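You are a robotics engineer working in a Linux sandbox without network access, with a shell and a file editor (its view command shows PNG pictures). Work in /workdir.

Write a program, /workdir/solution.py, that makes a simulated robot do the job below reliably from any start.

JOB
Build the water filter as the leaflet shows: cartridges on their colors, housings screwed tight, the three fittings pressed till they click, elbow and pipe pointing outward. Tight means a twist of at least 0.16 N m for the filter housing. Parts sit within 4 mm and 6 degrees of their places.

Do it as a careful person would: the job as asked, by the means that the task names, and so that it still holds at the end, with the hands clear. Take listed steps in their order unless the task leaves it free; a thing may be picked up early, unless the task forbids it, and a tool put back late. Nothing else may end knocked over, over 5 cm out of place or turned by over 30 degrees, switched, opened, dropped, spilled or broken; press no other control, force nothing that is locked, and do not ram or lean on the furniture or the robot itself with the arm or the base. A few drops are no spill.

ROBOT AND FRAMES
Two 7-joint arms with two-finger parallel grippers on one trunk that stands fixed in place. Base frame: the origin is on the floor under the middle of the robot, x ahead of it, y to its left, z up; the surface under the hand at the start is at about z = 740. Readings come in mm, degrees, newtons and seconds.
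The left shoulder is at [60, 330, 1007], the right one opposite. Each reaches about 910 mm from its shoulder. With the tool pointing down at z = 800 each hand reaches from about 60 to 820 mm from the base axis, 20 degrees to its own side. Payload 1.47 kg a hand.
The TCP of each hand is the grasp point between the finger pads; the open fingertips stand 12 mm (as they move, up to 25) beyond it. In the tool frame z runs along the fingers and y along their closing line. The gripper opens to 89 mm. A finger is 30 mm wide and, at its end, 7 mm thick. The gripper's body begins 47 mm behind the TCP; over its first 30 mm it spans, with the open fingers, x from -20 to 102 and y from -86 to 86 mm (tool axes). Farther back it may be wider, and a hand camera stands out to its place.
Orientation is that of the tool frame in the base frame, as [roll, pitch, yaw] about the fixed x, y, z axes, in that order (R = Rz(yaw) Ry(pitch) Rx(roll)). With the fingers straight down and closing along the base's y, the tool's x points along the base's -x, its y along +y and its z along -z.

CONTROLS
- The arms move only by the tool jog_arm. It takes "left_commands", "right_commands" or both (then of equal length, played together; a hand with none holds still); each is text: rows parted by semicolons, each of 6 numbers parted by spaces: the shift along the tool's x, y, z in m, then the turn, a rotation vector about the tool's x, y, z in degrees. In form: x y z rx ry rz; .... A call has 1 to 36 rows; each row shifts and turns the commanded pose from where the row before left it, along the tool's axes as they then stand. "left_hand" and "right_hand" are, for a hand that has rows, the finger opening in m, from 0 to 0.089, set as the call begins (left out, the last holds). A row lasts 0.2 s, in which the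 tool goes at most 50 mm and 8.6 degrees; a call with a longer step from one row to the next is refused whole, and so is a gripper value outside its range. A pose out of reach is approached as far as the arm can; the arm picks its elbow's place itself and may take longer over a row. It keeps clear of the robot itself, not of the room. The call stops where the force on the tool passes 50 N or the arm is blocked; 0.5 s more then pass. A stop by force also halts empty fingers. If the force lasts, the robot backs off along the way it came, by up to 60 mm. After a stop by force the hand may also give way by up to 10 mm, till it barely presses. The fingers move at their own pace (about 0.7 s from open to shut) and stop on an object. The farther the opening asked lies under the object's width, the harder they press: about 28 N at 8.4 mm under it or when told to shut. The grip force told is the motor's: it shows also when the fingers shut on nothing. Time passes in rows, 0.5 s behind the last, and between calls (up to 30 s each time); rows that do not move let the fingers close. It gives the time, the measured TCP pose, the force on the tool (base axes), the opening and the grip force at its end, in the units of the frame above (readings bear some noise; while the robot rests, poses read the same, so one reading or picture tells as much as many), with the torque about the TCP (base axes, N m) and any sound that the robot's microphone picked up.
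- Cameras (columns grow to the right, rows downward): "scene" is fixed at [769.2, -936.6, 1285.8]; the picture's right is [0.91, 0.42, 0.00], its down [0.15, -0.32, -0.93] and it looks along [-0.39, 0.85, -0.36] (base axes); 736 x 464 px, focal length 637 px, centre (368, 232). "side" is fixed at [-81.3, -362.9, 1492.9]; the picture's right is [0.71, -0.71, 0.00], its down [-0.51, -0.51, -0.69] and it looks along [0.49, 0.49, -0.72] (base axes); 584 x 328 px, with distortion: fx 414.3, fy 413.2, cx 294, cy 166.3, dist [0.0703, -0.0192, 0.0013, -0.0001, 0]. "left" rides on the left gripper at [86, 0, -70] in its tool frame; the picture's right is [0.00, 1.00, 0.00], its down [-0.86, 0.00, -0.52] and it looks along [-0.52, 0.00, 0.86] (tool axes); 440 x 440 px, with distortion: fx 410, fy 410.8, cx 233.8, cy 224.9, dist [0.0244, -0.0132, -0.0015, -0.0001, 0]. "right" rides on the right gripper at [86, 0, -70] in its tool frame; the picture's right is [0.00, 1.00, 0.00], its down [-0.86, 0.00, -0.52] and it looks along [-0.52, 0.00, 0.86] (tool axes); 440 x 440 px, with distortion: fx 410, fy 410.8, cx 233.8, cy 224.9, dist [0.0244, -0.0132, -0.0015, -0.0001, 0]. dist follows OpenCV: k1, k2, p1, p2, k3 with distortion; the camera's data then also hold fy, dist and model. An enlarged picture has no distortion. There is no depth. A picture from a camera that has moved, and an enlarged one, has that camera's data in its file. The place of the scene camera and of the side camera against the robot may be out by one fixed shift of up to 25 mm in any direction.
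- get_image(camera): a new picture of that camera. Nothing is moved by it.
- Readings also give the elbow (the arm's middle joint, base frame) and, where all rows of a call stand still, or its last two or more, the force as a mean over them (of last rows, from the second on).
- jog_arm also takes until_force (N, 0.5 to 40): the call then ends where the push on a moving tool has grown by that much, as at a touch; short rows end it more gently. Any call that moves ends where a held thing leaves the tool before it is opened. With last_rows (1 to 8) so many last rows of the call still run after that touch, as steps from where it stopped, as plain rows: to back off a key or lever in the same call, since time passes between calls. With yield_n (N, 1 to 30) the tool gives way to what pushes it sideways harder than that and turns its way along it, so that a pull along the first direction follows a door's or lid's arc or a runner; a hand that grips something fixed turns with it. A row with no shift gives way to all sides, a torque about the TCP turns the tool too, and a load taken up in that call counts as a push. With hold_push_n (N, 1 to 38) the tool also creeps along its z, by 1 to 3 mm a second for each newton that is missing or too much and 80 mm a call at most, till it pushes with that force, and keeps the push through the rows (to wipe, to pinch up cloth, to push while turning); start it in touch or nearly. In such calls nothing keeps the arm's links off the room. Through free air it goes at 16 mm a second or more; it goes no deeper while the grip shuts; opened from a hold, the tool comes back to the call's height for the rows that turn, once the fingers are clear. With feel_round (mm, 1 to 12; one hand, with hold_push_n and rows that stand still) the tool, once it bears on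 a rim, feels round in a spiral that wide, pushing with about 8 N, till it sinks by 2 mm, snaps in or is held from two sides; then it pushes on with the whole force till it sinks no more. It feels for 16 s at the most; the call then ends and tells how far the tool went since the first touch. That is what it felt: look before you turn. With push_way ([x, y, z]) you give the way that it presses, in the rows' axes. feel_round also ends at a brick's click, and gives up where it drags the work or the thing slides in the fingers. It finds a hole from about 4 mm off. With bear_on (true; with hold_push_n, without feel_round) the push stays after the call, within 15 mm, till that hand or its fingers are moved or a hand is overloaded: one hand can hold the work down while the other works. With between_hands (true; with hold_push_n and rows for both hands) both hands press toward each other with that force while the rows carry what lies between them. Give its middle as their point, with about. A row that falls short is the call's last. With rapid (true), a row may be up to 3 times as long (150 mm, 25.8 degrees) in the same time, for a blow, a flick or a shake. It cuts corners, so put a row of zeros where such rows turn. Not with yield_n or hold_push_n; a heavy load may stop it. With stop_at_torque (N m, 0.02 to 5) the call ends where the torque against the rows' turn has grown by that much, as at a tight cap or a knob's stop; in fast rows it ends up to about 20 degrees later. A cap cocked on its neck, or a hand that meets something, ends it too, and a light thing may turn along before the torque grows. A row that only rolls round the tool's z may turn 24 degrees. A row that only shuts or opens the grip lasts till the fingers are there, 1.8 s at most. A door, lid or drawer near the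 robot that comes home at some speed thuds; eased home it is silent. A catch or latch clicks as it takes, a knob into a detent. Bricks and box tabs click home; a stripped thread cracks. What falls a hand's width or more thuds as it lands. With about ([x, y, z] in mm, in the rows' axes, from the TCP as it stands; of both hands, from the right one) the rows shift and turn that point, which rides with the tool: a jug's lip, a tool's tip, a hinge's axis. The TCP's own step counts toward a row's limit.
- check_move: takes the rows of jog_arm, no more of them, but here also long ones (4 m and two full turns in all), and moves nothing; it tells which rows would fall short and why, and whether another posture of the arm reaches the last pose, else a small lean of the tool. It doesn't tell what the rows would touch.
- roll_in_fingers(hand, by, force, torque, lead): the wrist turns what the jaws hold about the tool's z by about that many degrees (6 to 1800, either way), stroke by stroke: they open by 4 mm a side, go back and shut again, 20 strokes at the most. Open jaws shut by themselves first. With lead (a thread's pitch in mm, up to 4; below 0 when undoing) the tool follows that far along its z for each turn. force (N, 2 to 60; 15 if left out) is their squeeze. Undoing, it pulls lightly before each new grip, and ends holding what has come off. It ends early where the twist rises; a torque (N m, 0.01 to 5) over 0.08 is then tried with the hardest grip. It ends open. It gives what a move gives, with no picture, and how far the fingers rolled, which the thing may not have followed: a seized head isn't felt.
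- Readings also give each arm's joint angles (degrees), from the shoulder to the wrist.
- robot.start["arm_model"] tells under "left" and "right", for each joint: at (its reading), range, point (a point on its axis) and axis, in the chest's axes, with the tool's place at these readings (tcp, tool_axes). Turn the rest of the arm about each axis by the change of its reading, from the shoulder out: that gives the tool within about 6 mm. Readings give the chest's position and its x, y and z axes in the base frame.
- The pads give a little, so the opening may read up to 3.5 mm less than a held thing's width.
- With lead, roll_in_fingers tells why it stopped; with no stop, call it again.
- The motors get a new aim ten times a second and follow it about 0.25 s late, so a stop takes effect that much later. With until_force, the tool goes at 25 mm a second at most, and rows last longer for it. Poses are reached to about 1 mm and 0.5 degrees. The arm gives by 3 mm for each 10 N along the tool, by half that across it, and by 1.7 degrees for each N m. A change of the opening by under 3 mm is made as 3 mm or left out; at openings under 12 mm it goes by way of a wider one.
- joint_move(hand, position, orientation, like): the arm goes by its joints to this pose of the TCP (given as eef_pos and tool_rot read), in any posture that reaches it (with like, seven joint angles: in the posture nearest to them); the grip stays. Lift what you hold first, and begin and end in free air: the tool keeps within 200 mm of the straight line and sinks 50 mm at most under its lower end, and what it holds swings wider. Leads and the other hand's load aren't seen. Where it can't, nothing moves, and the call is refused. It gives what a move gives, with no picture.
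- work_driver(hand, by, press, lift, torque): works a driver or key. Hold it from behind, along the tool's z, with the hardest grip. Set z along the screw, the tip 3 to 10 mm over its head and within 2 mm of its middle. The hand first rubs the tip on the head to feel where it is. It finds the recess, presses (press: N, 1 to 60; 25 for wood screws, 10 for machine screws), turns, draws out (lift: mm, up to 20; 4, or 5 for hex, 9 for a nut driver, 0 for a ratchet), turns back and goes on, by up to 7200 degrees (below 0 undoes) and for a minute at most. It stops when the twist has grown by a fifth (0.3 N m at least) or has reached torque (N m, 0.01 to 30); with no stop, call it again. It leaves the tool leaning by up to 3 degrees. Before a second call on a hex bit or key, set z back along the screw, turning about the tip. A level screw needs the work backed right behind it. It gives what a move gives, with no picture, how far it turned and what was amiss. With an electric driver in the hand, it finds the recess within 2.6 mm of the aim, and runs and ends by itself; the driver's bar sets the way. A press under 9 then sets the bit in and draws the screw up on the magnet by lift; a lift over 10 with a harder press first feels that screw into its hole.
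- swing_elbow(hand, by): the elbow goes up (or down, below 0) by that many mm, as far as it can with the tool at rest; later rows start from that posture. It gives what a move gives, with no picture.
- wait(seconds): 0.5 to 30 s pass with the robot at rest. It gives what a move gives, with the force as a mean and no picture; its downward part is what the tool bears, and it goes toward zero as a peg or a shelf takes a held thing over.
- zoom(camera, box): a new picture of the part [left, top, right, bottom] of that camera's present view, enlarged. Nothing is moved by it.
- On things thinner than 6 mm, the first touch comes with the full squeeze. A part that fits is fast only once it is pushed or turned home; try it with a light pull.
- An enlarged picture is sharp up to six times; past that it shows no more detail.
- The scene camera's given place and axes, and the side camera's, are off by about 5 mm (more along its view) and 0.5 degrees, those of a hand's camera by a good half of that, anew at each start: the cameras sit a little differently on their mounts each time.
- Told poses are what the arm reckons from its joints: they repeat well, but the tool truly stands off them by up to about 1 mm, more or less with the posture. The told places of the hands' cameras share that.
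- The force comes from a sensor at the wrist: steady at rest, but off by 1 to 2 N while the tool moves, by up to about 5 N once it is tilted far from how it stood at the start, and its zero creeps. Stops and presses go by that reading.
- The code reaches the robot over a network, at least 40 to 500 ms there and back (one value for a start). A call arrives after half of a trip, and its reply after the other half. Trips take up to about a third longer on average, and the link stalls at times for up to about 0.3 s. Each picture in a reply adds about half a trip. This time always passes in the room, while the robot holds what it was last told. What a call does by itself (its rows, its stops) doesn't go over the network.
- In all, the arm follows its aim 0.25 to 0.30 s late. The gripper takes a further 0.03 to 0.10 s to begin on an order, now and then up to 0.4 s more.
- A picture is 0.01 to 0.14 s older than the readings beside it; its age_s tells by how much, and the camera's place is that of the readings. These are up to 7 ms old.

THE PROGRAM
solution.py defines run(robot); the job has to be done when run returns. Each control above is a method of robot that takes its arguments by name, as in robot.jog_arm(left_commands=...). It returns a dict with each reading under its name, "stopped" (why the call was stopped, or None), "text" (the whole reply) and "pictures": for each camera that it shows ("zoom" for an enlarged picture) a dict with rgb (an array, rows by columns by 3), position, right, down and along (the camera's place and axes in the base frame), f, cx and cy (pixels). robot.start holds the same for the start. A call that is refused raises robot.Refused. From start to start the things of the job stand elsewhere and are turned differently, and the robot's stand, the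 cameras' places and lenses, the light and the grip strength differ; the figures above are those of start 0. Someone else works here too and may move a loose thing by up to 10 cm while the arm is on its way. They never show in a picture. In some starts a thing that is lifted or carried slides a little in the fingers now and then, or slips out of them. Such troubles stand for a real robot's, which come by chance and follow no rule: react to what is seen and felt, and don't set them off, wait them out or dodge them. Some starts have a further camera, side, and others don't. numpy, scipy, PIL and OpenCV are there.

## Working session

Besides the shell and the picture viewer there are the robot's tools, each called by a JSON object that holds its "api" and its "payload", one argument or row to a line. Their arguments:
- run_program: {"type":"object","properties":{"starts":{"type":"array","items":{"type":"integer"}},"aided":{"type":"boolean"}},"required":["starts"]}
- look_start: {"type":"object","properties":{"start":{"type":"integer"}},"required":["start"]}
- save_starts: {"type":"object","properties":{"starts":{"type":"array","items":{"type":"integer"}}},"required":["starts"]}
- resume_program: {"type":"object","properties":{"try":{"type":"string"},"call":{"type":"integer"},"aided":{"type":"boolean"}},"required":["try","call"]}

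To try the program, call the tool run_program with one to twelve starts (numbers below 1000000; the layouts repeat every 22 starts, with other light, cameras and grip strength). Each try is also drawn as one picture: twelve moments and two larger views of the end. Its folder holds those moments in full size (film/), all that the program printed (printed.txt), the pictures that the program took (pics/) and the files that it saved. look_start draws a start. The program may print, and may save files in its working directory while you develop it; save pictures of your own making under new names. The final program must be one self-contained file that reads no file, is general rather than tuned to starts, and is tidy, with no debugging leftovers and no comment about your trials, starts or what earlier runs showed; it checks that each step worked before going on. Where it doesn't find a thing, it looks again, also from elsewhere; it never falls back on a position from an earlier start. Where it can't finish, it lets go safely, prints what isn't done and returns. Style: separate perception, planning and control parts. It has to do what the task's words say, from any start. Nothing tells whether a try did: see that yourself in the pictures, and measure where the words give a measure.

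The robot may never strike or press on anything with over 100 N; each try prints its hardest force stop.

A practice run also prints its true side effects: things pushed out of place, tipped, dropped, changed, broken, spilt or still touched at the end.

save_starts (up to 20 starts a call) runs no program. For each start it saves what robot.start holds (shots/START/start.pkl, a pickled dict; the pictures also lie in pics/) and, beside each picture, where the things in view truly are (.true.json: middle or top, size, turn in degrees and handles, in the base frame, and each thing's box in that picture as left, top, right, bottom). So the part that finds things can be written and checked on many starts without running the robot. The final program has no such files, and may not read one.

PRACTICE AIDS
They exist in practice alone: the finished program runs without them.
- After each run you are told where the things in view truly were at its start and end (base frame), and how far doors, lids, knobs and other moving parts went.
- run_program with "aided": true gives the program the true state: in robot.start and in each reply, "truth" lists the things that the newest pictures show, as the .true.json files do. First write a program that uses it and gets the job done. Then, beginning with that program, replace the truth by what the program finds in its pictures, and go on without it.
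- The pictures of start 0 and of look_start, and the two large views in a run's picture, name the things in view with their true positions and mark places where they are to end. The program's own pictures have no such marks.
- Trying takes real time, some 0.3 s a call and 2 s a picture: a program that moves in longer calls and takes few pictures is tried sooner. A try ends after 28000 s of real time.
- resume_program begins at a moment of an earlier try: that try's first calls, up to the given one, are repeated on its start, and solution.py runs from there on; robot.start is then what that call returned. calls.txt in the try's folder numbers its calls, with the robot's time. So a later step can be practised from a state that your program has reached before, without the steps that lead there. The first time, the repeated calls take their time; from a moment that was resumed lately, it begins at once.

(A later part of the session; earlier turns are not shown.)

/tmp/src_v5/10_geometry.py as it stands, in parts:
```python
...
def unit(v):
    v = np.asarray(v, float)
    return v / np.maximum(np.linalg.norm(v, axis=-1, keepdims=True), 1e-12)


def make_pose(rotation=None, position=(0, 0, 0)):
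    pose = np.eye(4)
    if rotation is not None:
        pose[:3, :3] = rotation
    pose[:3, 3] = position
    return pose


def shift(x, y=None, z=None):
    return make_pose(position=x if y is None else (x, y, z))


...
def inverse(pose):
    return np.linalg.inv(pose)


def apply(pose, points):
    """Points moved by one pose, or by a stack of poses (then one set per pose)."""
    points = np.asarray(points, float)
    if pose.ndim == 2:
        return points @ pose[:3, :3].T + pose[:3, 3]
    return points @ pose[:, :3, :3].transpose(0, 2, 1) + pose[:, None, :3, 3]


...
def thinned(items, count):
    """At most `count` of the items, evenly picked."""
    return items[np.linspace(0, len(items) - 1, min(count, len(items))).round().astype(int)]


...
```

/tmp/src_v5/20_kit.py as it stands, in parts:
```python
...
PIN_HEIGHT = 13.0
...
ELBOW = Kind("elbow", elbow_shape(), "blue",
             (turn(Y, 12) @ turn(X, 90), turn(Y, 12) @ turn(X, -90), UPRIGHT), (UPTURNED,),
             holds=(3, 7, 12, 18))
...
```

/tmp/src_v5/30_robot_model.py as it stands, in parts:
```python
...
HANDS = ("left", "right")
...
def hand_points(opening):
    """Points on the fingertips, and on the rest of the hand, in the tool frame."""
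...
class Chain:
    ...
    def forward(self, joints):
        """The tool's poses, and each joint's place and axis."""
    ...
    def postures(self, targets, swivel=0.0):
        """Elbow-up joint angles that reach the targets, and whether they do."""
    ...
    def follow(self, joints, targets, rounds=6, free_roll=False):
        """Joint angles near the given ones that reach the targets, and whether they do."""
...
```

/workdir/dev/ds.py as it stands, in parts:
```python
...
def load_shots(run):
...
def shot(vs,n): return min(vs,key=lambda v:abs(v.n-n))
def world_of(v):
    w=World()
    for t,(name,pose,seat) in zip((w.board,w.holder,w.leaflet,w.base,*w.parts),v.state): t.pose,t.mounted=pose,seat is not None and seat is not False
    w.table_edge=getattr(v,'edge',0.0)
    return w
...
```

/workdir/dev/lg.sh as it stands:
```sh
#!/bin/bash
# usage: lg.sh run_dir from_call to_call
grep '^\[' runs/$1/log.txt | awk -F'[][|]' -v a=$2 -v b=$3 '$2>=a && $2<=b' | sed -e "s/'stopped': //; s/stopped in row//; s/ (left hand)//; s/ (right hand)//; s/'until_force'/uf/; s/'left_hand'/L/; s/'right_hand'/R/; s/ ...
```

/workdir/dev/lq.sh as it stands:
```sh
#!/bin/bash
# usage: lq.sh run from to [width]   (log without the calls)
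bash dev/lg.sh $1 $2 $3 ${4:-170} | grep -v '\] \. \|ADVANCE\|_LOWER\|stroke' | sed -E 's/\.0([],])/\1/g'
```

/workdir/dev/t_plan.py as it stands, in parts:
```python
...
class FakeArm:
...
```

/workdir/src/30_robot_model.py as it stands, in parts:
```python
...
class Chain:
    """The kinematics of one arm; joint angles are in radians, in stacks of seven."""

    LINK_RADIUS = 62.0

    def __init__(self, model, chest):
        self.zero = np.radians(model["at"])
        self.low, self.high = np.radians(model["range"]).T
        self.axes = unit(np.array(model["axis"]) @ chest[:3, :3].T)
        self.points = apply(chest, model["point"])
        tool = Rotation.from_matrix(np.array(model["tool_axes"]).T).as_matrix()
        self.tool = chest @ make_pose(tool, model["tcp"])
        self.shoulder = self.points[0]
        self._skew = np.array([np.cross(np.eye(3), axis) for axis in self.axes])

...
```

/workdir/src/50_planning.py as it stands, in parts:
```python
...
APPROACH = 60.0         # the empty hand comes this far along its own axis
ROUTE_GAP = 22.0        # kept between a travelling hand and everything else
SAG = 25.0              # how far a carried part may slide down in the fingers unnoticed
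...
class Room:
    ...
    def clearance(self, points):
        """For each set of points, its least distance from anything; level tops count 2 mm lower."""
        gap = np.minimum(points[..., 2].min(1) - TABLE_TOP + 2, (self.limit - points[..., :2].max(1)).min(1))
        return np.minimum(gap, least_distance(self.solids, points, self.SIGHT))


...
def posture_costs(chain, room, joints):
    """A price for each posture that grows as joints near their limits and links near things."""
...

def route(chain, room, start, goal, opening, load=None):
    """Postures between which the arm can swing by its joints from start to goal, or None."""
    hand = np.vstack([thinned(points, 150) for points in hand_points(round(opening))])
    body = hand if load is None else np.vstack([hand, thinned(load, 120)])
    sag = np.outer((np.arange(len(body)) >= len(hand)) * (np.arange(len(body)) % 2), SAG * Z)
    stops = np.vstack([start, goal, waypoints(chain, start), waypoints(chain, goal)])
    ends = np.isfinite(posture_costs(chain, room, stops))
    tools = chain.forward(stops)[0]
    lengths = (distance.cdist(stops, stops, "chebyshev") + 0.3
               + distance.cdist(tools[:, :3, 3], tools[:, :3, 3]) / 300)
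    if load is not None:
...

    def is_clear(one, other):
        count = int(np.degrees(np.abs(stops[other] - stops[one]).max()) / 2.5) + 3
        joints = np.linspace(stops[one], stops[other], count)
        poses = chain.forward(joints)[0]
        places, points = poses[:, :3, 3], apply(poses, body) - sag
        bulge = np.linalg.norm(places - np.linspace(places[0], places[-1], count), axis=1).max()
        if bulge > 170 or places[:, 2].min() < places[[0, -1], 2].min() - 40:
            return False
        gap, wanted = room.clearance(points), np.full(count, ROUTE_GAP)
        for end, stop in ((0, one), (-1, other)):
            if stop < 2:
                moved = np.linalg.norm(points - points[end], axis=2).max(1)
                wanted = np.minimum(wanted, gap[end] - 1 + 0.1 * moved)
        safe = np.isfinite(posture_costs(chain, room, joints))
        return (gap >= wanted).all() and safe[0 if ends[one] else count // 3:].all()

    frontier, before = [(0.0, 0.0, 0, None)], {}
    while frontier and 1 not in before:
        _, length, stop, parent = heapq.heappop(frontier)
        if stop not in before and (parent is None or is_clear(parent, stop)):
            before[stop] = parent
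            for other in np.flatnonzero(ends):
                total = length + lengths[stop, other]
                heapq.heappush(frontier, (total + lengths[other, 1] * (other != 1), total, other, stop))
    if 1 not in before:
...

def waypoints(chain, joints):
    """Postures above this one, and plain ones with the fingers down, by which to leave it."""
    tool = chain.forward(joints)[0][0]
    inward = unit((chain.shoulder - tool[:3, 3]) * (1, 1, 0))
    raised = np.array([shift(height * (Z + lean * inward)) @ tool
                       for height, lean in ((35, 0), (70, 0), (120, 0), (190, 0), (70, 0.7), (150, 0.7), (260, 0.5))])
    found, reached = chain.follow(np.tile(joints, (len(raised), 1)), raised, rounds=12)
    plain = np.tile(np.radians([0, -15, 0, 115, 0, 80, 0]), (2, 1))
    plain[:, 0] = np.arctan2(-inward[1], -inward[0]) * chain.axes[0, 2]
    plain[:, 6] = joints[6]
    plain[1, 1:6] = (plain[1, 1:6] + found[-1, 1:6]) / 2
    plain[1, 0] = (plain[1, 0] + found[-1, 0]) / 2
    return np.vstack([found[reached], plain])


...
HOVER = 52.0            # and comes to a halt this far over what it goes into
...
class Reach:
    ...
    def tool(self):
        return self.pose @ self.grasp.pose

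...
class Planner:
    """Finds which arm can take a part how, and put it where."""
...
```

```bash
cd /workdir && for r in runs/01[568]* runs/020*; do grep -n -E '(APPROACH|PLACE).*q\[ *-?[0-9]+ +-?[0-9]+ +-?[0-9]+ +1(6[3-9]|7[0-9]) ' $r/log.txt | while IFS= read -r l; do n=${l%%:*}; echo "$r ${l#*:}" | cut -c6-200; tail -n +$((n+1)) $r/log.txt | awk '/APPROACH|PLACE/{exit} /SETBACK|REFUSED/{print "      ", substr($0,1,90)}'; done; done; echo; for r in runs/01[568]* runs/020*; do grep -E 'APPROACH|PLACE|REFUSED|LOCATE|REVIEW' $r/log.txt | grep -B1 REFUSED | grep -v '^--' | cut -c1-150 | sed "s|^|${r#runs/} |"; done | grep -v REFUSED
```

```text
015_start5 [444|832] APPROACH left tilt70 w47 h30 play7.0 c3.4 at[361.7 375.6 780.6] z[0.25, 0.23, -0.94] q[ 12 -11 -26 167 -73  15 -81]
016_start68 [410|829] APPROACH left tilt90 w34 h17 play7.0 c3.1 at[296.2 220.9 777.9] z[0.0, -0.0, -1.0] q[ 25 -16   0 171   0  25  82]
018_start78 [524|1149] APPROACH right tilt45 w10 h72 play7.0 c3.0 at[ 488.3 -334.8  781.9] z[0.75, 0.01, -0.66] q[ 10  30 -13 163  -6 -62   7]
018_start81 [602|1092] APPROACH right tilt104 w0 h140 play7.0 c2.4 at[ 335.5 -337.7  767.3] z[0.0, 0.0, -1.0] q[ -2 -10   0 168   0  21  58]
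       [607|1099] SETBACK the pipe lies otherwise than planned for
018_start81 [607|1099] APPROACH right tilt99 w0 h143 play7.0 c2.0 at[ 334.  -337.   767.3] z[0.0, -0.0, -1.0] q[ -1 -10   0 169   0  21  59]
018_start81 [625|1126] APPROACH right tilt70 w10 h67 play7.0 c4.0 at[ 388.8 -277.4  770.6] z[0.58, 0.34, -0.74] q[-26  -3  30 165 138  28  20]
       [626|1138]    REFUSED joint_move was refused: it found no way there; nothing moved
       [627|1140]    REFUSED joint_move was refused: it found no way there; nothing moved
       [628|1143]    REFUSED joint_move was refused: it found no way there; nothing moved
       [629|1144]    REFUSED joint_move was refused: it found no way there; nothing moved
020_start83 [110|224] APPROACH left tilt0 w40 h58 play7.0 c1.1 at[258.8 467.4 809.9] z[-0.0, 0.0, -1.0] q[-35 -30   0 173   0  36 -11]
020_start83 [262|534] APPROACH left tilt38 w57 h89 play7.0 c3.8 at[217.8 402.1 785.5] z[0.61, -0.49, -0.63] q[-113  -17   38  177   60   68   12]
       [271|551] SETBACK the hand met something on its way to the housing
020_start83 [298|591] APPROACH left tilt38 w34 h124 play7.0 c2.8 at[189.3 424.8 787.4] z[0.61, -0.49, -0.62] q[-83 -10  -7 174  43  62  15]
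020_start83 [475|980] APPROACH left tilt90 w47 h19 play7.0 c2.4 at[340.4 299.4 776.5] z[-0.0, 0.0, -1.0] q[  6 -11   0 167   0  24  97]
020_start84 [510|1178] APPROACH left tilt30 w47 h35 play7.0 c3.7 at[362.9 360.4 778.9] z[0.74, -0.45, -0.5] q[  -3    3  -34  170  107   59 -171]
       [512|1187]    REFUSED joint_move was refused: it found no way there; nothing moved
       [513|1191]    REFUSED joint_move was refused: it found no way there; nothing moved
       [514|1193]    REFUSED joint_move was refused: it found no way there; nothing moved
       [515|1195]    REFUSED joint_move was refused: it found no way there; nothing moved
020_start85 [555|1225] APPROACH right tilt52 w10 h83 play7.0 c2.0 at[ 266.7 -235.2  783. ] z[-0.34, 0.33, -0.88] q[ 12  -9  -4 163  29  49  28]
020_start86 [104|214] APPROACH left tilt0 w40 h58 play7.0 c1.1 at[286.5 248.5 809.9] z[-0.0, -0.01, -1.0] q[ 20 -30   0 174   1  36  48]
020_start86 [128|258] APPROACH left tilt0 w40 h58 play7.0 c0.7 at[326.  353.9 809.9] z[0.0, 0.0, -1.0] q[ -5 -23   0 169   0  34  45]
020_start86 [398|852] PLACE left tilt15 w28 h36 play7.0 c0.2 at[357.8 168.5 821.1] z[0.25, 0.06, -0.97] q[  25  -14    7  163  -24   22 -113]
020_start86 [433|907] APPROACH left tilt52 w47 h30 play7.0 c3.1 at[286.5 165.1 781.5] z[0.62, 0.01, -0.79] q[-28 -59  80 175 -74 -27 -43]
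       [434|914]    REFUSED joint_move was refused: it found no way there; nothing moved
       [435|916]    REFUSED joint_move was refused: it found no way there; nothing moved
       [436|918]    REFUSED joint_move was refused: it found no way there; nothing moved
       [437|921] SETBACK the left arm fell short
020_start86 [437|921] APPROACH left tilt70 w47 h30 play7.0 c3.8 at[286.4 165.1 780.6] z[0.34, 0.01, -0.94] q[ 57 -16 -27 172 -74  18 -78]
020_start86 [487|1024] APPROACH left tilt15 w24 h40 play7.0 c1.6 at[359.7 287.9 825. ] z[0.13, -0.23, -0.96] q[  8 -22  -6 168  24  28 100]
020_start86 [517|1082] APPROACH left tilt30 w47 h31 play7.0 c2.0 at[371.4 294.3 815.6] z[0.18, -0.46, -0.87] q[   5  -15  -12  164   52   34 -121]
020_start87 [97|188] APPROACH left tilt0 w40 h58 play7.0 c0.2 at[329.7 204.3 809.9] z[0.0, -0.0, -1.0] q[ 25 -16   0 163   0  32 139]
020_start87 [145|274] APPROACH left tilt15 w40 h61 play7.0 c0.5 at[219.6 202.3 813.2] z[-0.2, 0.18, -0.96] q[ 39 -24   0 167  -1  53  -1]
020_start87 [453|955] APPROACH left tilt45 w47 h35 play7.0 c2.3 at[306.1 367.  781.1] z[0.09, 0.7, -0.71] q[ 13  -4  10 165 -58  52 156]
020_start87 [528|1082] APPROACH right tilt45 w10 h72 play7.0 c3.7 at[ 307.5 -225.   781.9] z[0.69, -0.3, -0.66] q[ 81 -11 -30 173 -92  52 158]

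015_start3 [409|784] PLACE left tilt70 w47 h30 play7.0 c0.7 at[515.1 172.2 814.9] z[-0.41, -0.84, -0.34] q[  -5   44    0   98   53   92 -148]
015_start4 [180|302] PLACE left tilt90 w57 h54 play7.0 c4.7 at[531.1 329.6 844.3] z[0.49, -0.87, 0.0] q[ -23   35   -9  128   90   95 -162]
015_start4 [292|563] PLACE right tilt60 w34 h121 play7.0 c0.4 at[549.6  70.2 873.1] z[0.61, 0.61, -0.5] q[  0  40  45 129  11 -41 -35]
015_start4 [416|790] PLACE left tilt70 w47 h30 play7.0 c0.7 at[519.2 235.6 814.9] z[-0.03, 0.94, -0.34] q[ 35  46   0  95 -49  96 149]
015_start4 [489|895] PLACE right tilt70 w22 h38 play7.0 c1.3 at[728.4 228.5 822.6] z[0.4, 0.85, -0.34] q[  27   81   33   39   65   15 -107]
015_start5 [241|438] PLACE left tilt60 w58 h61 play7.0 c0.0 at[515.4 243.7 812.7] z[0.75, 0.44, -0.5] q[   9   14   19  145 -109   54  153]
015_start5 [330|616] PLACE left tilt52 w58 h64 play7.0 c0.0 at[514.7 245.1 815.8] z[0.76, 0.2, -0.62] q[ -25    9   42  147 -126   35  148]
015_start6 [332|630] PLACE left tilt90 w57 h66 play7.0 c3.6 at[553.7  15.7 856.3] z[0.16, -0.99, 0.0] q[  17   38   -7  119  111   86 -156]
016_start66 [221|394] PLACE left tilt52 w57 h88 play7.0 c0.4 at[422.4 129.  878.1] z[0.76, 0.2, -0.62] q[ 24 -10  20 154 -86  40 132]
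016_start66 [479|883] APPROACH left tilt0 w10 h119 play7.0 c0.0 at[352.9  15.  904.5] z[-0.01, -0.01, -1.0] q[ 47  -3   0 131   1  51  -1]
016_start67 [232|439] PLACE left tilt90 w57 h88 play7.0 c2.3 at[531.3 393.3 840. ] z[0.87, -0.5, -0.0] q[  -8   30  -26  145  121   97 -167]
016_start67 [305|602] PLACE left tilt60 w57 h63 play7.0 c0.4 at[398.6 165.4 852.9] z[-0.6, -0.63, -0.5] q[   4   23   -2  118   41   89 -153]
016_start68 [516|1008] PLACE right tilt45 w22 h33 play7.0 c1.0 at[ 407.6 -121.2  818. ] z[0.02, 0.71, -0.71] q[ 26   4 -12 148  76  45  41]
016_start74 [473|934] PLACE left tilt45 w47 h35 play7.0 c0.1 at[474.1 274.2 819.6] z[0.36, -0.61, -0.71] q[   7    4  -14  148   83   41 -138]
016_start74 [580|1102] PLACE left tilt90 w65 h110 play7.0 c3.0 at[567.   62.2 895. ] z[0.51, 0.86, -0.0] q[ 55  54  -3  81 -72 104 137]
018_start76 [428|881] APPROACH right tilt38 w47 h35 play7.0 c2.0 at[340.2 262.9 780.3] z[0.76, 0.22, -0.62] q[ 84  43 -13 100 -79  36 127]
018_start76 [468|934] APPROACH right tilt45 w47 h35 play7.0 c2.7 at[339.5 262.4 781.1] z[0.68, 0.2, -0.71] q[ 84  42 -15 100 -66  30 -65]
018_start77 [180|353] PLACE left tilt90 w57 h66 play3.5 c6.1 at[519.9  65.2 856.3] z[1.0, -0.02, -0.0] q[  17   30   31  143 -139   92  162]
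018_start79 [111|220] PLACE left tilt52 w40 h49 play7.0 c0.4 at[ 662.3 -103.9  833.3] z[-0.21, -0.76, -0.62] q[  19   65    8   52   50   67 -106]
018_start79 [635|1258] PLACE right tilt70 w10 h67 play7.0 c0.0 at[471.4  31.7 851.5] z[0.46, -0.82, -0.34] q[ 64  53  -2  75 -52 101 138]
018_start81 [625|1126] APPROACH right tilt70 w10 h67 play7.0 c4.0 at[ 388.8 -277.4  770.6] z[0.58, 0.34, -0.74] q[-26  -3  30 165 138  28  20]
020_start82 [198|349] PLACE left tilt52 w57 h64 play7.0 c0.6 at[529.1 183.5 854.1] z[0.19, -0.77, -0.62] q[   6   13   -6  132   76   53 -135]
020_start84 [349|796] PLACE left tilt52 w57 h76 play7.0 c0.2 at[655.5  72.  866.1] z[0.5, 0.61, -0.62] q[ 42  42  -4  84 -56  66 119]
020_start84 [510|1178] APPROACH left tilt30 w47 h35 play7.0 c3.7 at[362.9 360.4 778.9] z[0.74, -0.45, -0.5] q[  -3    3  -34  170  107   59 -171]
020_start86 [433|907] APPROACH left tilt52 w47 h30 play7.0 c3.1 at[286.5 165.1 781.5] z[0.62, 0.01, -0.79] q[-28 -59  80 175 -74 -27 -43]
020_start86 [470|992] PLACE right tilt70 w47 h30 play7.0 c2.7 at[355.7 265.7 814.9] z[0.8, 0.5, -0.34] q[  74   38   -1  109 -123   47  151]
020_start87 [346|727] PLACE left tilt52 w57 h64 play7.0 c1.8 at[ 360.3 -100.4  854.1] z[-0.79, -0.0, -0.62] q[  40   51    1   68   31  103 -144]
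020_start87 [537|1106] PLACE right tilt45 w10 h72 play7.0 c0.0 at[ 261.3 -117.   856.9] z[0.61, -0.35, -0.71] q[ 68 -14   7 158 -49  61 -41]
```

```bash
cd /workdir && cp -r src /tmp/src_v6 && cat > dev/t_route.py <<'E'
exec(open('/workdir/dev/t_plan.py').read().split("if __name__")[0])
vs=load_shots('020_start86')
def tool_at(p,like): T=like.copy(); T[:3,3]=p; return T
arms=[FakeArm(h,st) for h in HANDS]; ch=arms[0].chain
v=shot(vs,442); w=world_of(v); P=Planner(w,arms); th=[p for p in w.parts if p.kind is ELBOW][0]
q=np.radians([57,-16,-27,172,-74,18,-78]); T=ch.forward(q)[0][0]; print(T[:3,3])
T1=shift(0,0,45)@T
q1,ok=ch.follow(q,T1[None]); print(np.degrees(q1),ok,posture_costs(ch,P.room(arms[0],(th,)),q1))
load=apply(inverse(T),th.points)
g=np.radians([-25,24,-4,134,45,87,-164]); G=ch.forward(g)[0][0]; g,_=ch.follow(g,(shift(0,0,PIN_HEIGHT+HOVER)@G)[None])
room=P.room(arms[0],(th,))
print(np.degrees(waypoints(ch,q1[0])),posture_costs(ch,room,waypoints(ch,q1[0])))
r=route(ch,room,q1[0],g[0],47,load); print(None if r is None else np.degrees(r))
v=shot(vs,594); w=world_of(v); P=Planner(w,arms); room=P.room(arms[0])
q0,ok=ch.postures(v.tool[None]); print(np.degrees(q0),ok)
g=np.radians([28,-10,22,155,-77,26,-61]); G=ch.forward(g)[0][0]; g,ok=ch.follow(g,(G@shift(0,0,-60))[None]); print(np.degrees(g),ok,posture_costs(ch,room,g))
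print(np.degrees(waypoints(ch,g[0])),posture_costs(ch,room,waypoints(ch,g[0])))
r=route(ch,room,q0[0],g[0],20); print(None if r is None else np.degrees(r))
E
python3 dev/t_route.py
```

```text
[285.4 166.1 778.6]
[[ 58.4 -32.8 -23.7 174.5 -53.7  31.  -96.2]] [ True] [1.2]
[[  61.5  -42.7  -22.8  173.2  -46.    41.9 -102.2]
 [  63.3  -49.3  -20.6  170.3  -40.4   50.9 -106.1]
 [  65.7  -54.4  -17.8  164.3  -35.2   61.5 -109.5]
 [  69.1  -56.1  -15.2  153.9  -31.1   73.4 -112. ]
 [  63.8  -68.3  -17.   177.6  -36.5   63.4 -107.5]
 [  71.   -86.    -5.5  169.   -24.1   90.5 -109.7]
 [  74.9  -77.9   -1.1  148.3  -20.7  103.8 -109.8]
 [  36.   -15.     0.   115.     0.    80.   -96.2]
 [  55.5  -46.5   -0.5  131.7  -10.3   91.9  -96.2]] [1.1 0.8 0.3 0.  1.5 inf 0.  0.  0. ]
[[  63.8  -68.3  -17.   177.6  -36.5   63.4 -107.5]
 [ -25.2   13.3   -4.8  135.5   43.7   93.6 -157.6]]
[[ 42.8 -11.9   0.  130.2  -0.1  61.5 131.8]] [ True]
[[ 35.  -25.2  23.3 160.6 -51.8  29.5 -79.4]] [ True] [0.]
[[  39.6  -30.4   19.8  159.4  -43.5   34.3  -88.7]
 [  41.8  -34.5   18.1  156.9  -37.3   39.4  -96. ]
 [  43.8  -38.2   16.4  151.8  -31.8   46.8 -103.6]
 [  46.3  -39.9   13.9  142.4  -28.8   57.  -110.2]
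 [  46.8  -47.6   17.9  164.7  -30.2   44.3 -100.5]
 [  55.6  -64.5   14.6  159.5  -23.7   66.5 -110.4]
 [  55.6  -63.3   13.   141.3  -23.2   81.9 -117.9]
 [  46.5  -15.     0.   115.     0.    80.   -79.4]
 [  51.1  -39.1    6.5  128.1  -11.6   80.9  -79.4]] [0.  0.  0.  0.  0.3 0.  0.  0.  0. ]
None
```

```bash
cd /workdir && python3 - <<'E'
import sys; sys.path.insert(0,'/workdir/dev'); from ed import *
cut('50','def waypoints(chain, joints):','    plain = np.tile','''def waypoints(chain, joints):
    """Postures above and behind this one, and plain ones with the fingers down, by which to leave it."""
    tool = chain.forward(joints)[0][0]
    inward = unit((chain.shoulder - tool[:3, 3]) * (1, 1, 0))
    ways = [-50 * tool[:3, 2], 60 * (Z - tool[:3, 2]), 35 * Z, 70 * Z, 120 * Z, 190 * Z, 70 * Z - 50 * inward,
            150 * Z - 100 * inward, 70 * Z + 50 * inward, 150 * Z + 100 * inward, 260 * Z + 130 * inward]
    found, reached = chain.follow(np.tile(joints, (len(ways), 1)), np.array([shift(way) @ tool for way in ways]), 12)
''')
sub('30','''        self.low, self.high = np.radians(model["range"]).T
''','''        self.low, self.high = np.radians(model["range"]).T
        self.high[3] -= self.FOLD_MARGIN
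''')
sub('30','''    LINK_RADIUS = 62.0
''','''    LINK_RADIUS = 62.0
    FOLD_MARGIN = np.radians(3.5)       # the arm shies from itself before its elbow is at the limit
''')
E
grep -n -A14 'def waypoints' src/50_planning.py; python3 dev/t_route.py
```

```text
275:def waypoints(chain, joints):
276-    """Postures above and behind this one, and plain ones with the fingers down, by which to leave it."""
277-    tool = chain.forward(joints)[0][0]
278-    inward = unit((chain.shoulder - tool[:3, 3]) * (1, 1, 0))
279-    ways = [-50 * tool[:3, 2], 60 * (Z - tool[:3, 2]), 35 * Z, 70 * Z, 120 * Z, 190 * Z, 70 * Z - 50 * inward,
280-            150 * Z - 100 * inward, 70 * Z + 50 * inward, 150 * Z + 100 * inward, 260 * Z + 130 * inward]
281-    found, reached = chain.follow(np.tile(joints, (len(ways), 1)), np.array([shift(way) @ tool for way in ways]), 12)
282-    plain = np.tile(np.radians([0, -15, 0, 115, 0, 80, 0]), (2, 1))
283-    plain[:, 0] = np.arctan2(-inward[1], -inward[0]) * chain.axes[0, 2]
284-    plain[:, 6] = joints[6]
285-    plain[1, 1:6] = (plain[1, 1:6] + found[-1, 1:6]) / 2
286-    plain[1, 0] = (plain[1, 0] + found[-1, 0]) / 2
287-    return np.vstack([found[reached], plain])
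288-
289-
[285.4 166.1 778.6]
[[ 58.4 -32.8 -23.7 174.5 -53.7  31.  -96.2]] [ True] [inf]
[[  63.6  -49.1  -19.8  174.2  -42.    47.9 -102.3]
 [  67.4  -57.7  -15.4  166.4  -33.6   63.8 -107.1]
 [  61.5  -42.7  -22.8  173.2  -46.    41.9 -102.2]
 [  63.3  -49.3  -20.6  170.3  -40.4   50.9 -106.1]
 [  65.7  -54.4  -17.8  164.3  -35.2   61.5 -109.5]
 [  69.1  -56.1  -15.2  153.9  -31.1   73.4 -112. ]
 [  65.2  -34.4  -24.1  162.1  -41.7   43.1 -105.8]
 [  69.8  -31.1  -24.5  146.1  -34.1   54.  -113. ]
 [  69.4  -84.4   -5.6  168.9  -23.9   88.6 -110.8]
 [  73.   -77.9   -0.6  148.4  -20.   103.2 -111.3]
 [  36.   -15.     0.   115.     0.    80.   -96.2]
 [  54.5  -46.5   -0.3  131.7  -10.    91.6  -96.2]] [1.5 0.8 1.4 1.1 0.6 0.  0.4 0.  inf 0.  0.  0. ]
[[  63.6  -49.1  -19.8  174.2  -42.    47.9 -102.3]
 [ -25.5    8.1   -5.1  135.4   43.3   97.5 -154. ]
 [ -25.2   13.3   -4.8  135.5   43.7   93.6 -157.6]]
[[ 42.8 -11.9   0.  130.2  -0.1  61.5 131.8]] [ True]
[[ 35.  -25.2  23.3 160.6 -51.8  29.5 -79.4]] [ True] [0.3]
[[  44.3  -35.2   22.1  161.4  -37.6   38.6  -88.9]
 [  47.5  -42.1   20.1  155.2  -29.    49.7  -99.8]
 [  39.6  -30.4   19.8  159.4  -43.5   34.3  -88.7]
 [  41.8  -34.5   18.1  156.9  -37.3   39.4  -96. ]
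 [  43.8  -38.2   16.4  151.8  -31.8   46.8 -103.6]
 [  46.3  -39.9   13.9  142.4  -28.8   57.  -110.2]
 [  37.8  -22.8   19.3  148.1  -43.2   37.6  -92.2]
 [  39.2  -17.9   17.4  132.   -37.6   47.2 -102.1]
 [  46.9  -47.9   18.   164.8  -30.1   44.5 -100.6]
 [  55.1  -63.3   14.5  159.1  -24.    65.5 -110.3]
 [  55.6  -63.3   13.   141.3  -23.2   81.9 -117.9]
 [  46.5  -15.     0.   115.     0.    80.   -79.4]
 [  51.1  -39.1    6.5  128.1  -11.6   80.9  -79.4]] [0.3 0.  0.2 0.  0.  0.  0.  0.  0.6 0.1 0.  0.  0. ]
[[ 41.8 -34.5  18.1 156.9 -37.3  39.4 -96. ]
 [ 44.3 -35.2  22.1 161.4 -37.6  38.6 -88.9]
 [ 35.  -25.2  23.3 160.6 -51.8  29.5 -79.4]]
```

```bash
cd /workdir && cat > solution.py <<'E'
def run(robot):
    print(robot.start["left_joint angles"], robot.start["left_eef_pos"], robot.start["left_tool_rot"], robot.start["right_joint angles"])
E
```

```text
(no output)
```

{"api": "resume_program", "payload": {
  "try": "020_start86",
  "call": 447
}}

```text
start 86: the program ran to its end; ended at 945 s after 0 calls; force stops 0; side effects: wj fl inlet is still touched; picture: runs/021_start86/film.png
truly, at the start (base frame, mm): water filter base middle [408.0, 168.0, 774.0], turned -91.0 degrees; riser tube middle [544.0, -40.0, 786.0], turned -91.0 degrees; white sediment cartridge middle [287.0, 249.0, 792.0], turned -1.0 degrees; riser tube middle [474.0, -38.0, 786.0], turned -91.0 degrees; black carbon cartridge middle [327.0, 354.0, 792.0], turned -119.0 degrees; riser tube middle [404.0, -37.0, 786.0], turned -91.0 degrees; orange mineral cartridge middle [486.0, 557.0, 792.0], turned 43.0 degrees; filter housing middle [459.0, 402.0, 780.0], turned 175.0 degrees; filter housing middle [381.0, 497.0, 780.0], turned 32.0 degrees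; filter housing middle [421.0, -113.0, 780.0], turned 165.0 degrees; inlet elbow middle [301.0, 166.0, 762.0], turned -90.0 degrees; red flow knob middle [527.0, 143.0, 764.0], turned 106.0 degrees; outlet pipe middle [534.0, -7.0, 761.0], turned -148.0 degrees; green kit board middle [438.0, 168.0, 757.0], turned -91.0 degrees; water filter leaflet middle [767.0, 92.0, 873.0], turned -102.0 degrees
truly, at the end (base frame, mm): water filter base middle [408.0, 168.0, 774.0], turned -91.0 degrees; riser tube middle [432.0, 79.0, 802.0], turned -43.0 degrees; white sediment cartridge middle [435.0, 256.0, 824.0], turned -27.0 degrees; riser tube middle [434.0, 167.0, 802.0], turned -38.0 degrees; black carbon cartridge middle [434.0, 167.0, 824.0], turned -126.0 degrees; riser tube middle [436.0, 256.0, 802.0], turned -22.0 degrees; orange mineral cartridge middle [432.0, 79.0, 824.0], turned 44.0 degrees; filter housing middle [436.0, 256.0, 839.0], turned 18.0 degrees; filter housing middle [432.0, 80.0, 839.0], turned 125.0 degrees; filter housing middle [434.0, 168.0, 839.0], turned -84.0 degrees; inlet elbow middle [301.0, 166.0, 806.0], turned -90.0 degrees; red flow knob middle [361.0, 169.0, 796.0], turned -17.0 degrees; outlet pipe middle [534.0, -7.0, 761.0], turned -148.0 degrees; green kit board middle [438.0, 168.0, 757.0], turned -91.0 degrees
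[56.8, -32.9, -23.1, 174.7, -54.0, 29.9, -98.5] [288.3, 166.8, 825.0] [179.9, 20.1, 179.8] [-24.7, -41.5, -0.5, 126.4, -0.3, 95.2, -0.1]
```

```bash
cd /workdir && python3 dev/lib.py dev/debug.py && cat > dev/t_route.py <<'E'
exec(open('/workdir/dev/t_plan.py').read().split("if __name__")[0])
vs=load_shots('020_start86')
arms=[FakeArm(h,st) for h in HANDS]; ch=arms[0].chain
v=shot(vs,442); w=world_of(v); P=Planner(w,arms); th=[p for p in w.parts if p.kind is ELBOW][0]
q1=np.radians([[56.8, -32.9, -23.1, 174.7, -54.0, 29.9, -98.5]]); T1=ch.forward(q1)[0][0]; print(T1[:3,3])
R=Rotation.from_euler('xyz',[179.9,20.1,179.8],degrees=True).as_matrix(); T=make_pose(R,[288.8,166.5,780.6])
load=apply(inverse(T),th.points)
g=np.radians([-25,24,-4,134,45,87,-164]); G=ch.forward(g)[0][0]; g,_=ch.follow(g,(shift(0,0,PIN_HEIGHT+HOVER)@G)[None])
room=P.room(arms[0],(th,))
print(posture_costs(ch,room,q1), posture_costs(ch,room,waypoints(ch,q1[0])))
r=route(ch,room,q1[0],g[0],47,load); print(None if r is None else np.degrees(r))
E
python3 dev/t_route.py; ls runs/020_start86/pics | head -5; cat /tmp/src_v6/50_planning.py | sed -n 275,281p
```

```text
2690 lines
[288.7 166.8 825.2]
[inf] [inf 0.8 1.4 1.1 0.6 0.  0.4 0.  inf 0.1 0.  0. ]
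None
000_left.json
000_left.png
000_right.json
000_right.png
000_scene.json
def waypoints(chain, joints):
    """Postures above this one, and plain ones with the fingers down, by which to leave it."""
    tool = chain.forward(joints)[0][0]
    inward = unit((chain.shoulder - tool[:3, 3]) * (1, 1, 0))
    raised = np.array([shift(height * (Z + lean * inward)) @ tool
                       for height, lean in ((35, 0), (70, 0), (120, 0), (190, 0), (70, 0.7), (150, 0.7), (260, 0.5))])
    found, reached = chain.follow(np.tile(joints, (len(raised), 1)), raised, rounds=12)
```

```bash
cd /workdir && cat >> dev/t_route.py <<'E'
hand = np.vstack([thinned(points, 150) for points in hand_points(47)]); body=np.vstack([hand,thinned(load,120)])
sag = np.outer((np.arange(len(body)) >= len(hand)) * (np.arange(len(body)) % 2), SAG * Z)
for wp in waypoints(ch,q1[0]):
    count = int(np.degrees(np.abs(wp-q1[0]).max()) / 2.5) + 3
    J=np.linspace(q1[0],wp,count); poses=ch.forward(J)[0]; pts=apply(poses,body)-sag
    gap=room.clearance(pts); moved=np.linalg.norm(pts-pts[0],axis=2).max(1); wanted=np.minimum(22,gap[0]-1+.1*moved)
    print((poses[-1,:3,3]-poses[0,:3,3]).round(), 'gap',gap.round()[:12],'ok',(gap>=wanted).all(),'safe',np.isfinite(posture_costs(ch,room,J)).astype(int)[:14], np.degrees(J[:,3]).max().round(1))
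E
python3 dev/t_route.py
```

```text
[288.7 166.8 825.2]
[inf] [inf 0.8 1.4 1.1 0.6 0.  0.4 0.  inf 0.1 0.  0. ]
None
[-17.  -0.  47.] gap [21. 22. 23. 26. 31. 36. 41. 45. 45.] ok True safe [0 0 0 0 0 0 0 0 0] 174.7
[-21.  -0. 116.] gap [21. 18. 18. 22. 24. 25. 29. 35. 41. 45. 45. 45.] ok False safe [0 1 1 1 1 1 1 1 1 1 1 1 1 1] 174.7
[-0. -0. 35.] gap [21. 20. 20. 22. 25. 29. 31.] ok False safe [0 1 1 1 1 1 1] 174.7
[ 0. -0. 70.] gap [21. 19. 18. 22. 25. 26. 29. 34. 41. 45.] ok False safe [0 1 1 1 1 1 1 1 1 1] 174.7
[  0.  -0. 120.] gap [21. 17. 16. 21. 19. 20. 25. 32. 40. 45. 45. 45.] ok False safe [0 1 1 1 1 1 1 1 1 1 1 1 1 1] 174.7
[ -0.   0. 190.] gap [21. 15. 15. 15. 14. 19. 28. 38. 45. 45. 45. 45.] ok False safe [0 1 1 1 1 1 1 1 1 1 1 1 1 1] 174.7
[ 41. -29.  70.] gap [21. 12. 15. 15. 20. 29. 39.] ok False safe [0 1 1 1 1 1 1] 174.7
[ 81. -58. 150.] gap [21. 10. 12.  9. 14. 22. 32. 36. 29. 25. 22. 26.] ok False safe [0 1 1 1 1 1 1 1 1 1 1 1 1 1] 174.7
[-81.  58. 150.] gap [21. 19. 20. 23. 26. 27. 30. 35. 41. 45. 45. 45.] ok False safe [0 1 1 1 1 1 1 1 1 1 1 1 1 1] 174.7
[-106.   75.  260.] gap [21. 16. 16. 18. 16. 20. 28. 37. 45. 45. 45. 45.] ok False safe [0 1 1 1 1 1 1 1 1 1 1 1 1 1] 174.7
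[ 99. -70. 248.] gap [21.  6.  2. -4.  4. 14. 12.  3. -4. -8. -3. -6.] ok False safe [0 1 1 1 1 1 1 1 1 1 1 1 1 1] 174.7
[-45. -11. 290.] gap [21. 11. 11.  3. 10. 19. 30. 37. 33. 31. 31. 37.] ok False safe [0 1 1 1 1 1 1 1 1 1 1 1 1 1] 174.7
```

```bash
cd /workdir && python3 - <<'E'
import sys; sys.path.insert(0,'/workdir/dev'); from ed import *
sub('50','ROUTE_GAP = 22.0        # kept between a travelling hand and everything else','ROUTE_GAPS = (22, 12)   # kept between a travelling hand and everything else: as a rule, and at least')
sub('50','''def route(chain, room, start, goal, opening, load=None):
    """Postures between which the arm can swing by its joints from start to goal, or None."""
''','''def route(chain, room, start, goal, opening, load=None):
    """Postures between which the arm can swing by its joints from start to goal, or None."""
''')
sub('50','    def is_clear(one, other):','    def is_clear(one, other, least):')
sub('50','np.full(count, ROUTE_GAP)','np.full(count, least)')
sub('50','wanted = np.minimum(wanted, gap[end] - 1 + 0.1 * moved)','wanted = np.minimum(wanted, gap[end] - max(1, gap[end] / 5) + 0.1 * moved)')
cut('50','    frontier, before = [(0.0, 0.0, 0, None)], {}','def waypoints','''    for least in ROUTE_GAPS:
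        path = shortest_path(lengths, np.flatnonzero(ends), lambda one, other: is_clear(one, other, least))
        if path:
            return stops[path]
    return None


def shortest_path(lengths, nodes, is_clear):
    """The nodes by which node 1 is reached from node 0, or None; legs are checked only as needed."""
    frontier, before = [(0.0, 0.0, 0, None)], {}
    while frontier and 1 not in before:
        _, length, node, parent = heapq.heappop(frontier)
        if node not in before and (parent is None or is_clear(parent, node)):
            before[node] = parent
            for other in nodes:
                total = length + lengths[node, other]
                heapq.heappush(frontier, (total + lengths[other, 1] * (other != 1), total, other, node))
    if 1 not in before:
        return None
    path = [1]
    while before[path[0]]:
        path.insert(0, before[path[0]])
    return path


''')
E
python3 dev/t_route.py | head -8; bash dev/lq.sh 020_start85 560 660 200
```

```text
[288.7 166.8 825.2]
[inf] [inf 0.8 1.4 1.1 0.6 0.  0.4 0.  inf 0.1 0.  0. ]
[[  60.1  -42.9  -22.3  173.4  -46.1   40.9 -104.7]
 [  63.8  -34.6  -23.7  162.3  -41.8   42.1 -108.2]
 [ -25.9   -2.2   -5.9  132.3   43.8  107.2 -144.8]
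 [ -25.2   13.3   -4.8  135.5   43.7   93.6 -157.6]]
[-17.  -0.  47.] gap [21. 22. 23. 26. 31. 36. 41. 45. 45.] ok True safe [0 0 0 0 0 0 0 0 0] 174.7
[-21.  -0. 116.] gap [21. 18. 18. 22. 24. 25. 29. 35. 41. 45. 45. 45.] ok False safe [0 1 1 1 1 1 1 1 1 1 1 1 1 1] 174.7
[560|1237] track pipe 0.66 [273.4 -207.2 754.3] d[-0.5 1.5 0.1] r[-0.3 0.1 -0. ] true[274, -207, 754] tilt80 yaw45.0
[565|1248] PLACE right tilt52 w10 h83 play7.0 c0.0 at[337.1 -87.1 867.9] z[0.75, -0.26, -0.62] q[55 -8 11 154 -69 55 138]
[571|1259] held pipe 0.71 [370.1 -72.7 891.7] in tool d[1. -0.1 0.3] r[0.2 1.2 0.3] true[370, -72, 892] tilt0 yaw65.0
[571|1259] track base 0.69 [425.3 10.7 774.5] d[-0.1 0.2 -0. ] r[-0. -0. -0.1] true[426, 11, 774] tilt0 yaw-100.0
[576|1269] lowered False missing 12.5
[579|1272] held pipe 0.69 [369.5 -73.1 891.1] in tool d[1.1 0.2 0.5] r[-0.4 1.3 0.6] true[368, -72, 891] tilt1 yaw65.0
[579|1272] track base 0.68 [425.4 10.8 774.5] d[0. 0.1 -0. ] r[-0. -0. 0.] true[426, 11, 774] tilt0 yaw-100.0
[585|1300] lowered False missing 10.1
[588|1304] held pipe 0.59 [371.1 -76.3 887.2] in tool d[1.1 1. 0.9] r[-1.8 1.3 0.9] true[362, -71, 890] tilt2 yaw81.0
[588|1304] track base 0.65 [425.4 10.8 774.5] d[-0. -0.1 -0. ] r[-0. -0. -0.] true[426, 11, 774] tilt0 yaw-100.0
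[594|1332] lowered False missing 8.4
[595|1333] SETBACK the pipe doesn't go down to its place
[595|1333] PUT_ASIDE 
[595|1333] PLACE right tilt48 w10 h83 play7.0 c2.7 at[577. -302.7 783.7] z[-0.29, -0.66, -0.69] q[18 47 -1 84 -33 84 -46]
[601|1346] held pipe 0.68 [546.7 -312.2 785. ] in tool d[4.2 0.5 0.8] r[-0.2 6.4 -0.1] true[550, -309, 804] tilt96 yaw161.0
[605|1355] lowered True missing -5.2
[607|1359] REVIEW 
[634|1402] track base 0.75 [426.1 10.8 774.5] d[0.8 0. -0. ] r[-0. 0. -0.2] true[426, 11, 774] tilt0 yaw-100.0
[634|1402] track pipe 0.40 [546.4 -311.7 761. ] d[-0. 2.7 -0. ] r[-0. 0. 0.8] true[542, -309, 761] tilt94 yaw162.0
[634|1402] CARRY pipe ~ cost 4.4
[634|1402] APPROACH right tilt45 w10 h72 play7.0 c2.3 at[571.9 -312.6 781.9] z[-0.2, -0.73, -0.66] q[19 44 -1 92 -39 79 144]
[639|1418] track pipe 0.48 [545.1 -311.5 761. ] d[-1.3 3. -0. ] r[0. 0. -2.] true[542, -309, 761] tilt94 yaw162.0
[639|1418] detect pipe 0.60 (array([543.2, -310. , 761. ]), [-0, 1, -0.07]) 3s
[644|1432] PLACE right tilt45 w10 h72 play7.0 c0.4 at[361.4 -116.1 856.9] z[-0.06, 0.7, -0.71] q[27 -9 -11 154 65 48 48]
[650|1441] held pipe 0.76 [335. -96.3 890.5] in tool d[-0.6 -0.3 0.1] r[0.6 -0.9 0.4] true[334, -99, 891] tilt0 yaw-169.0
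[650|1441] track base 0.72 [426. 10.8 774.5] d[0.6 0. 0. ] r[-0. -0. -0.1] true[426, 11, 774] tilt0 yaw-100.0
[655|1455] lowered True missing 0.4
[659|1460] mounted pipe 0.61 [336.1 -97.8 850.4] d[0.2 -1.2 0.4] r[-0.3 -0.2 0.6] head-174.7 true[335, -99, 851] tilt0 yaw-169.0
[659|1460] ALIGN pipe
[659|1460] APPROACH right tilt0 w10 h119 play7.0 c0.0 at[359.9 -95.1 904.4] z[0, -0, -1] q[38 -12 0 141 0 51 33]
```

```bash
cd /workdir && bash dev/lq.sh 020_start84 600 650 200; echo; bash dev/lq.sh 020_start87 565 600 200; echo;  bash dev/lq.sh 020_start82 262 285 200
```

```text
[603|1356] track pipe 0.52 [369. 32.6 756.3] d[0.5 -1.8 1.5] r[0.9 -3.1 -0.6] true[370, 34, 754] tilt86 yaw23.0
[608|1367] PLACE left tilt52 w22 h42 play7.0 c0.0 at[584.9 14.5 827. ] z[0.65, 0.45, -0.62] q[49 36 -5 101 -65 55 126]
[614|1378] held pipe 0.77 [589.4 46.1 890.7] in tool d[2.2 0.7 2.7] r[-0.9 2.6 1.2] true[588, 47, 890] tilt1 yaw122.0
[614|1378] track base 0.60 [603.7 150.3 774.5] d[-0.6 1.2 0. ] r[-0. 0. -0.] true[604, 149, 774] tilt0 yaw-70.0
[619|1388] lowered False missing 13.6
[622|1391] held pipe 0.74 [585.1 46.6 890.3] in tool d[0.2 -0. 0.2] r[-0.1 0. 0.1] true[584, 48, 890] tilt2 yaw122.0
[622|1391] track base 0.59 [603.2 150.1 774.5] d[-0.5 -0.2 0. ] r[-0. 0. -0.] true[604, 149, 774] tilt0 yaw-70.0
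[629|1410] lowered True missing 0.4
[633|1415] mounted pipe 0.29 [586.2 45.1 849.9] d[1.1 -1. -0. ] r[-0.2 0.2 1.2] head124.4 true[588, 48, 851] tilt0 yaw117.0
[633|1415] SETBACK the pipe isn't where it was
[633|1415] LOCATE pipe
[641|1426] mounted pipe 0.44 [584.8 45.9 850. ] d[-0.4 -0.2 0. ] r[-0.7 0.3 3.9] head127.1 true[588, 48, 851] tilt0 yaw117.0
[641|1426] detect pipe 0.34 (array([648. , 134.8, 803.8]), [0.12, -0.99, -0.04]) 20s
[641|1426] ALIGN pipe
[641|1426] APPROACH left tilt0 w10 h119 play7.0 c0.0 at[599.9 27.4 904. ] z[-0.01, -0.01, -1] q[29 32 0 83 1 65 -24]
[645|1454] mounted pipe 0.44 [587.2 46.4 849.8] d[2.4 0.6 -0.2] r[0.2 -0.5 -6.8] head120.3 true[588, 48, 851] tilt0 yaw117.0

[568|1169] mounted pipe 0.51 [288.4 -105.9 849.6] d[-1.7 0.6 -0.1] r[0.1 0.4 5.3] head69.8 true[289, -104, 851] tilt0 yaw70.0
[577|1187] mounted pipe 0.54 [280.8 -152.7 849.5] d[0.6 0.7 -0.1] r[0.3 0. 0.5] head-89.0 true[281, -153, 851] tilt0 yaw-90.0
[577|1187] PRESS pipe
[577|1187] APPROACH right tilt40 w10 h69 play5.0 c0.0 at[276.8 -125.3 854.1] z[0.46, -0.44, -0.77] q[62 -11 5 153 -42 61 140]
[582|1195] mounted pipe 0.00 [281.1 -153.6 849.5] d[0.3 -1. -0. ] r[-2.2 -0.4 -1.3] head-90.3 true[281, -153, 851] tilt0 yaw-90.0
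[582|1195] SETBACK the pipe isn't where it was
[582|1195] LOCATE pipe
[590|1205] mounted pipe 0.62 [280.3 -152.3 849.2] d[-0.5 0.4 -0.3] r[-0.3 -0. -1. ] head-90.0 true[281, -153, 851] tilt0 yaw-90.0
[590|1205] detect pipe 0.32 (array([187.8, -66.5, 747.1]), [-0.48, -0.88, 0.03]) 19s
[590|1205] PRESS pipe
[590|1205] APPROACH left tilt40 w10 h69 play5.0 c0.4 at[276.7 -124.8 853.7] z[0.46, -0.45, -0.77] q[51 7 10 137 -101 12 113]
[597|1236] mounted pipe 0.68 [281.8 -151.7 849.3] d[1.5 0.5 0. ] r[-0.8 -0. 0.5] head-89.5 true[281, -153, 851] tilt0 yaw-90.0

[267|506] mounted housing 0.72 [529.9 178.5 839.3] d[-0.4 -0. 0.3] r[0.8 0.3 1.2] head-59.8 true[530, 178, 839] tilt0 yaw0.0
[267|506] CARRY housing cost 2.8
[267|506] APPROACH left tilt60 w57 h87 play7.0 c0.8 at[663.5 115.6 786.6] z[0.06, -0.49, -0.87] q[8 41 6 94 38 42 80]
[271|513] track housing 0.28 [663.7 82. 776.1] d[-3.6 -2.3 -4. ] r[8.1 0.9 -1.3] true[651, 152, 781] tilt90 yaw-171.0
[271|513] SETBACK the housing isn't where it was
[271|513] LOCATE housing
[278|522] mounted housing 0.07 [529. 89.7 845.6] d[0.1 -0.9 0.3] r[0.1 -0. 0. ] head-91.0 true[530, 178, 839] tilt0 yaw0.0
[278|522] detect housing 0.77 (array([651. , 152.5, 781.1]), [1, -0, 0]) 3s
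[278|522] CARRY housing cost 2.5
[278|522] APPROACH left tilt52 w57 h98 play7.0 c0.8 at[644.6 194.8 787. ] z[0.09, -0.61, -0.79] q[-2 37 5 102 51 46 63]
[282|530] track housing 0.69 [652.1 151.3 780.6] d[1.1 -1.2 -0.5] r[-0. -0. 0.5] true[651, 152, 781] tilt90 yaw-171.0
```

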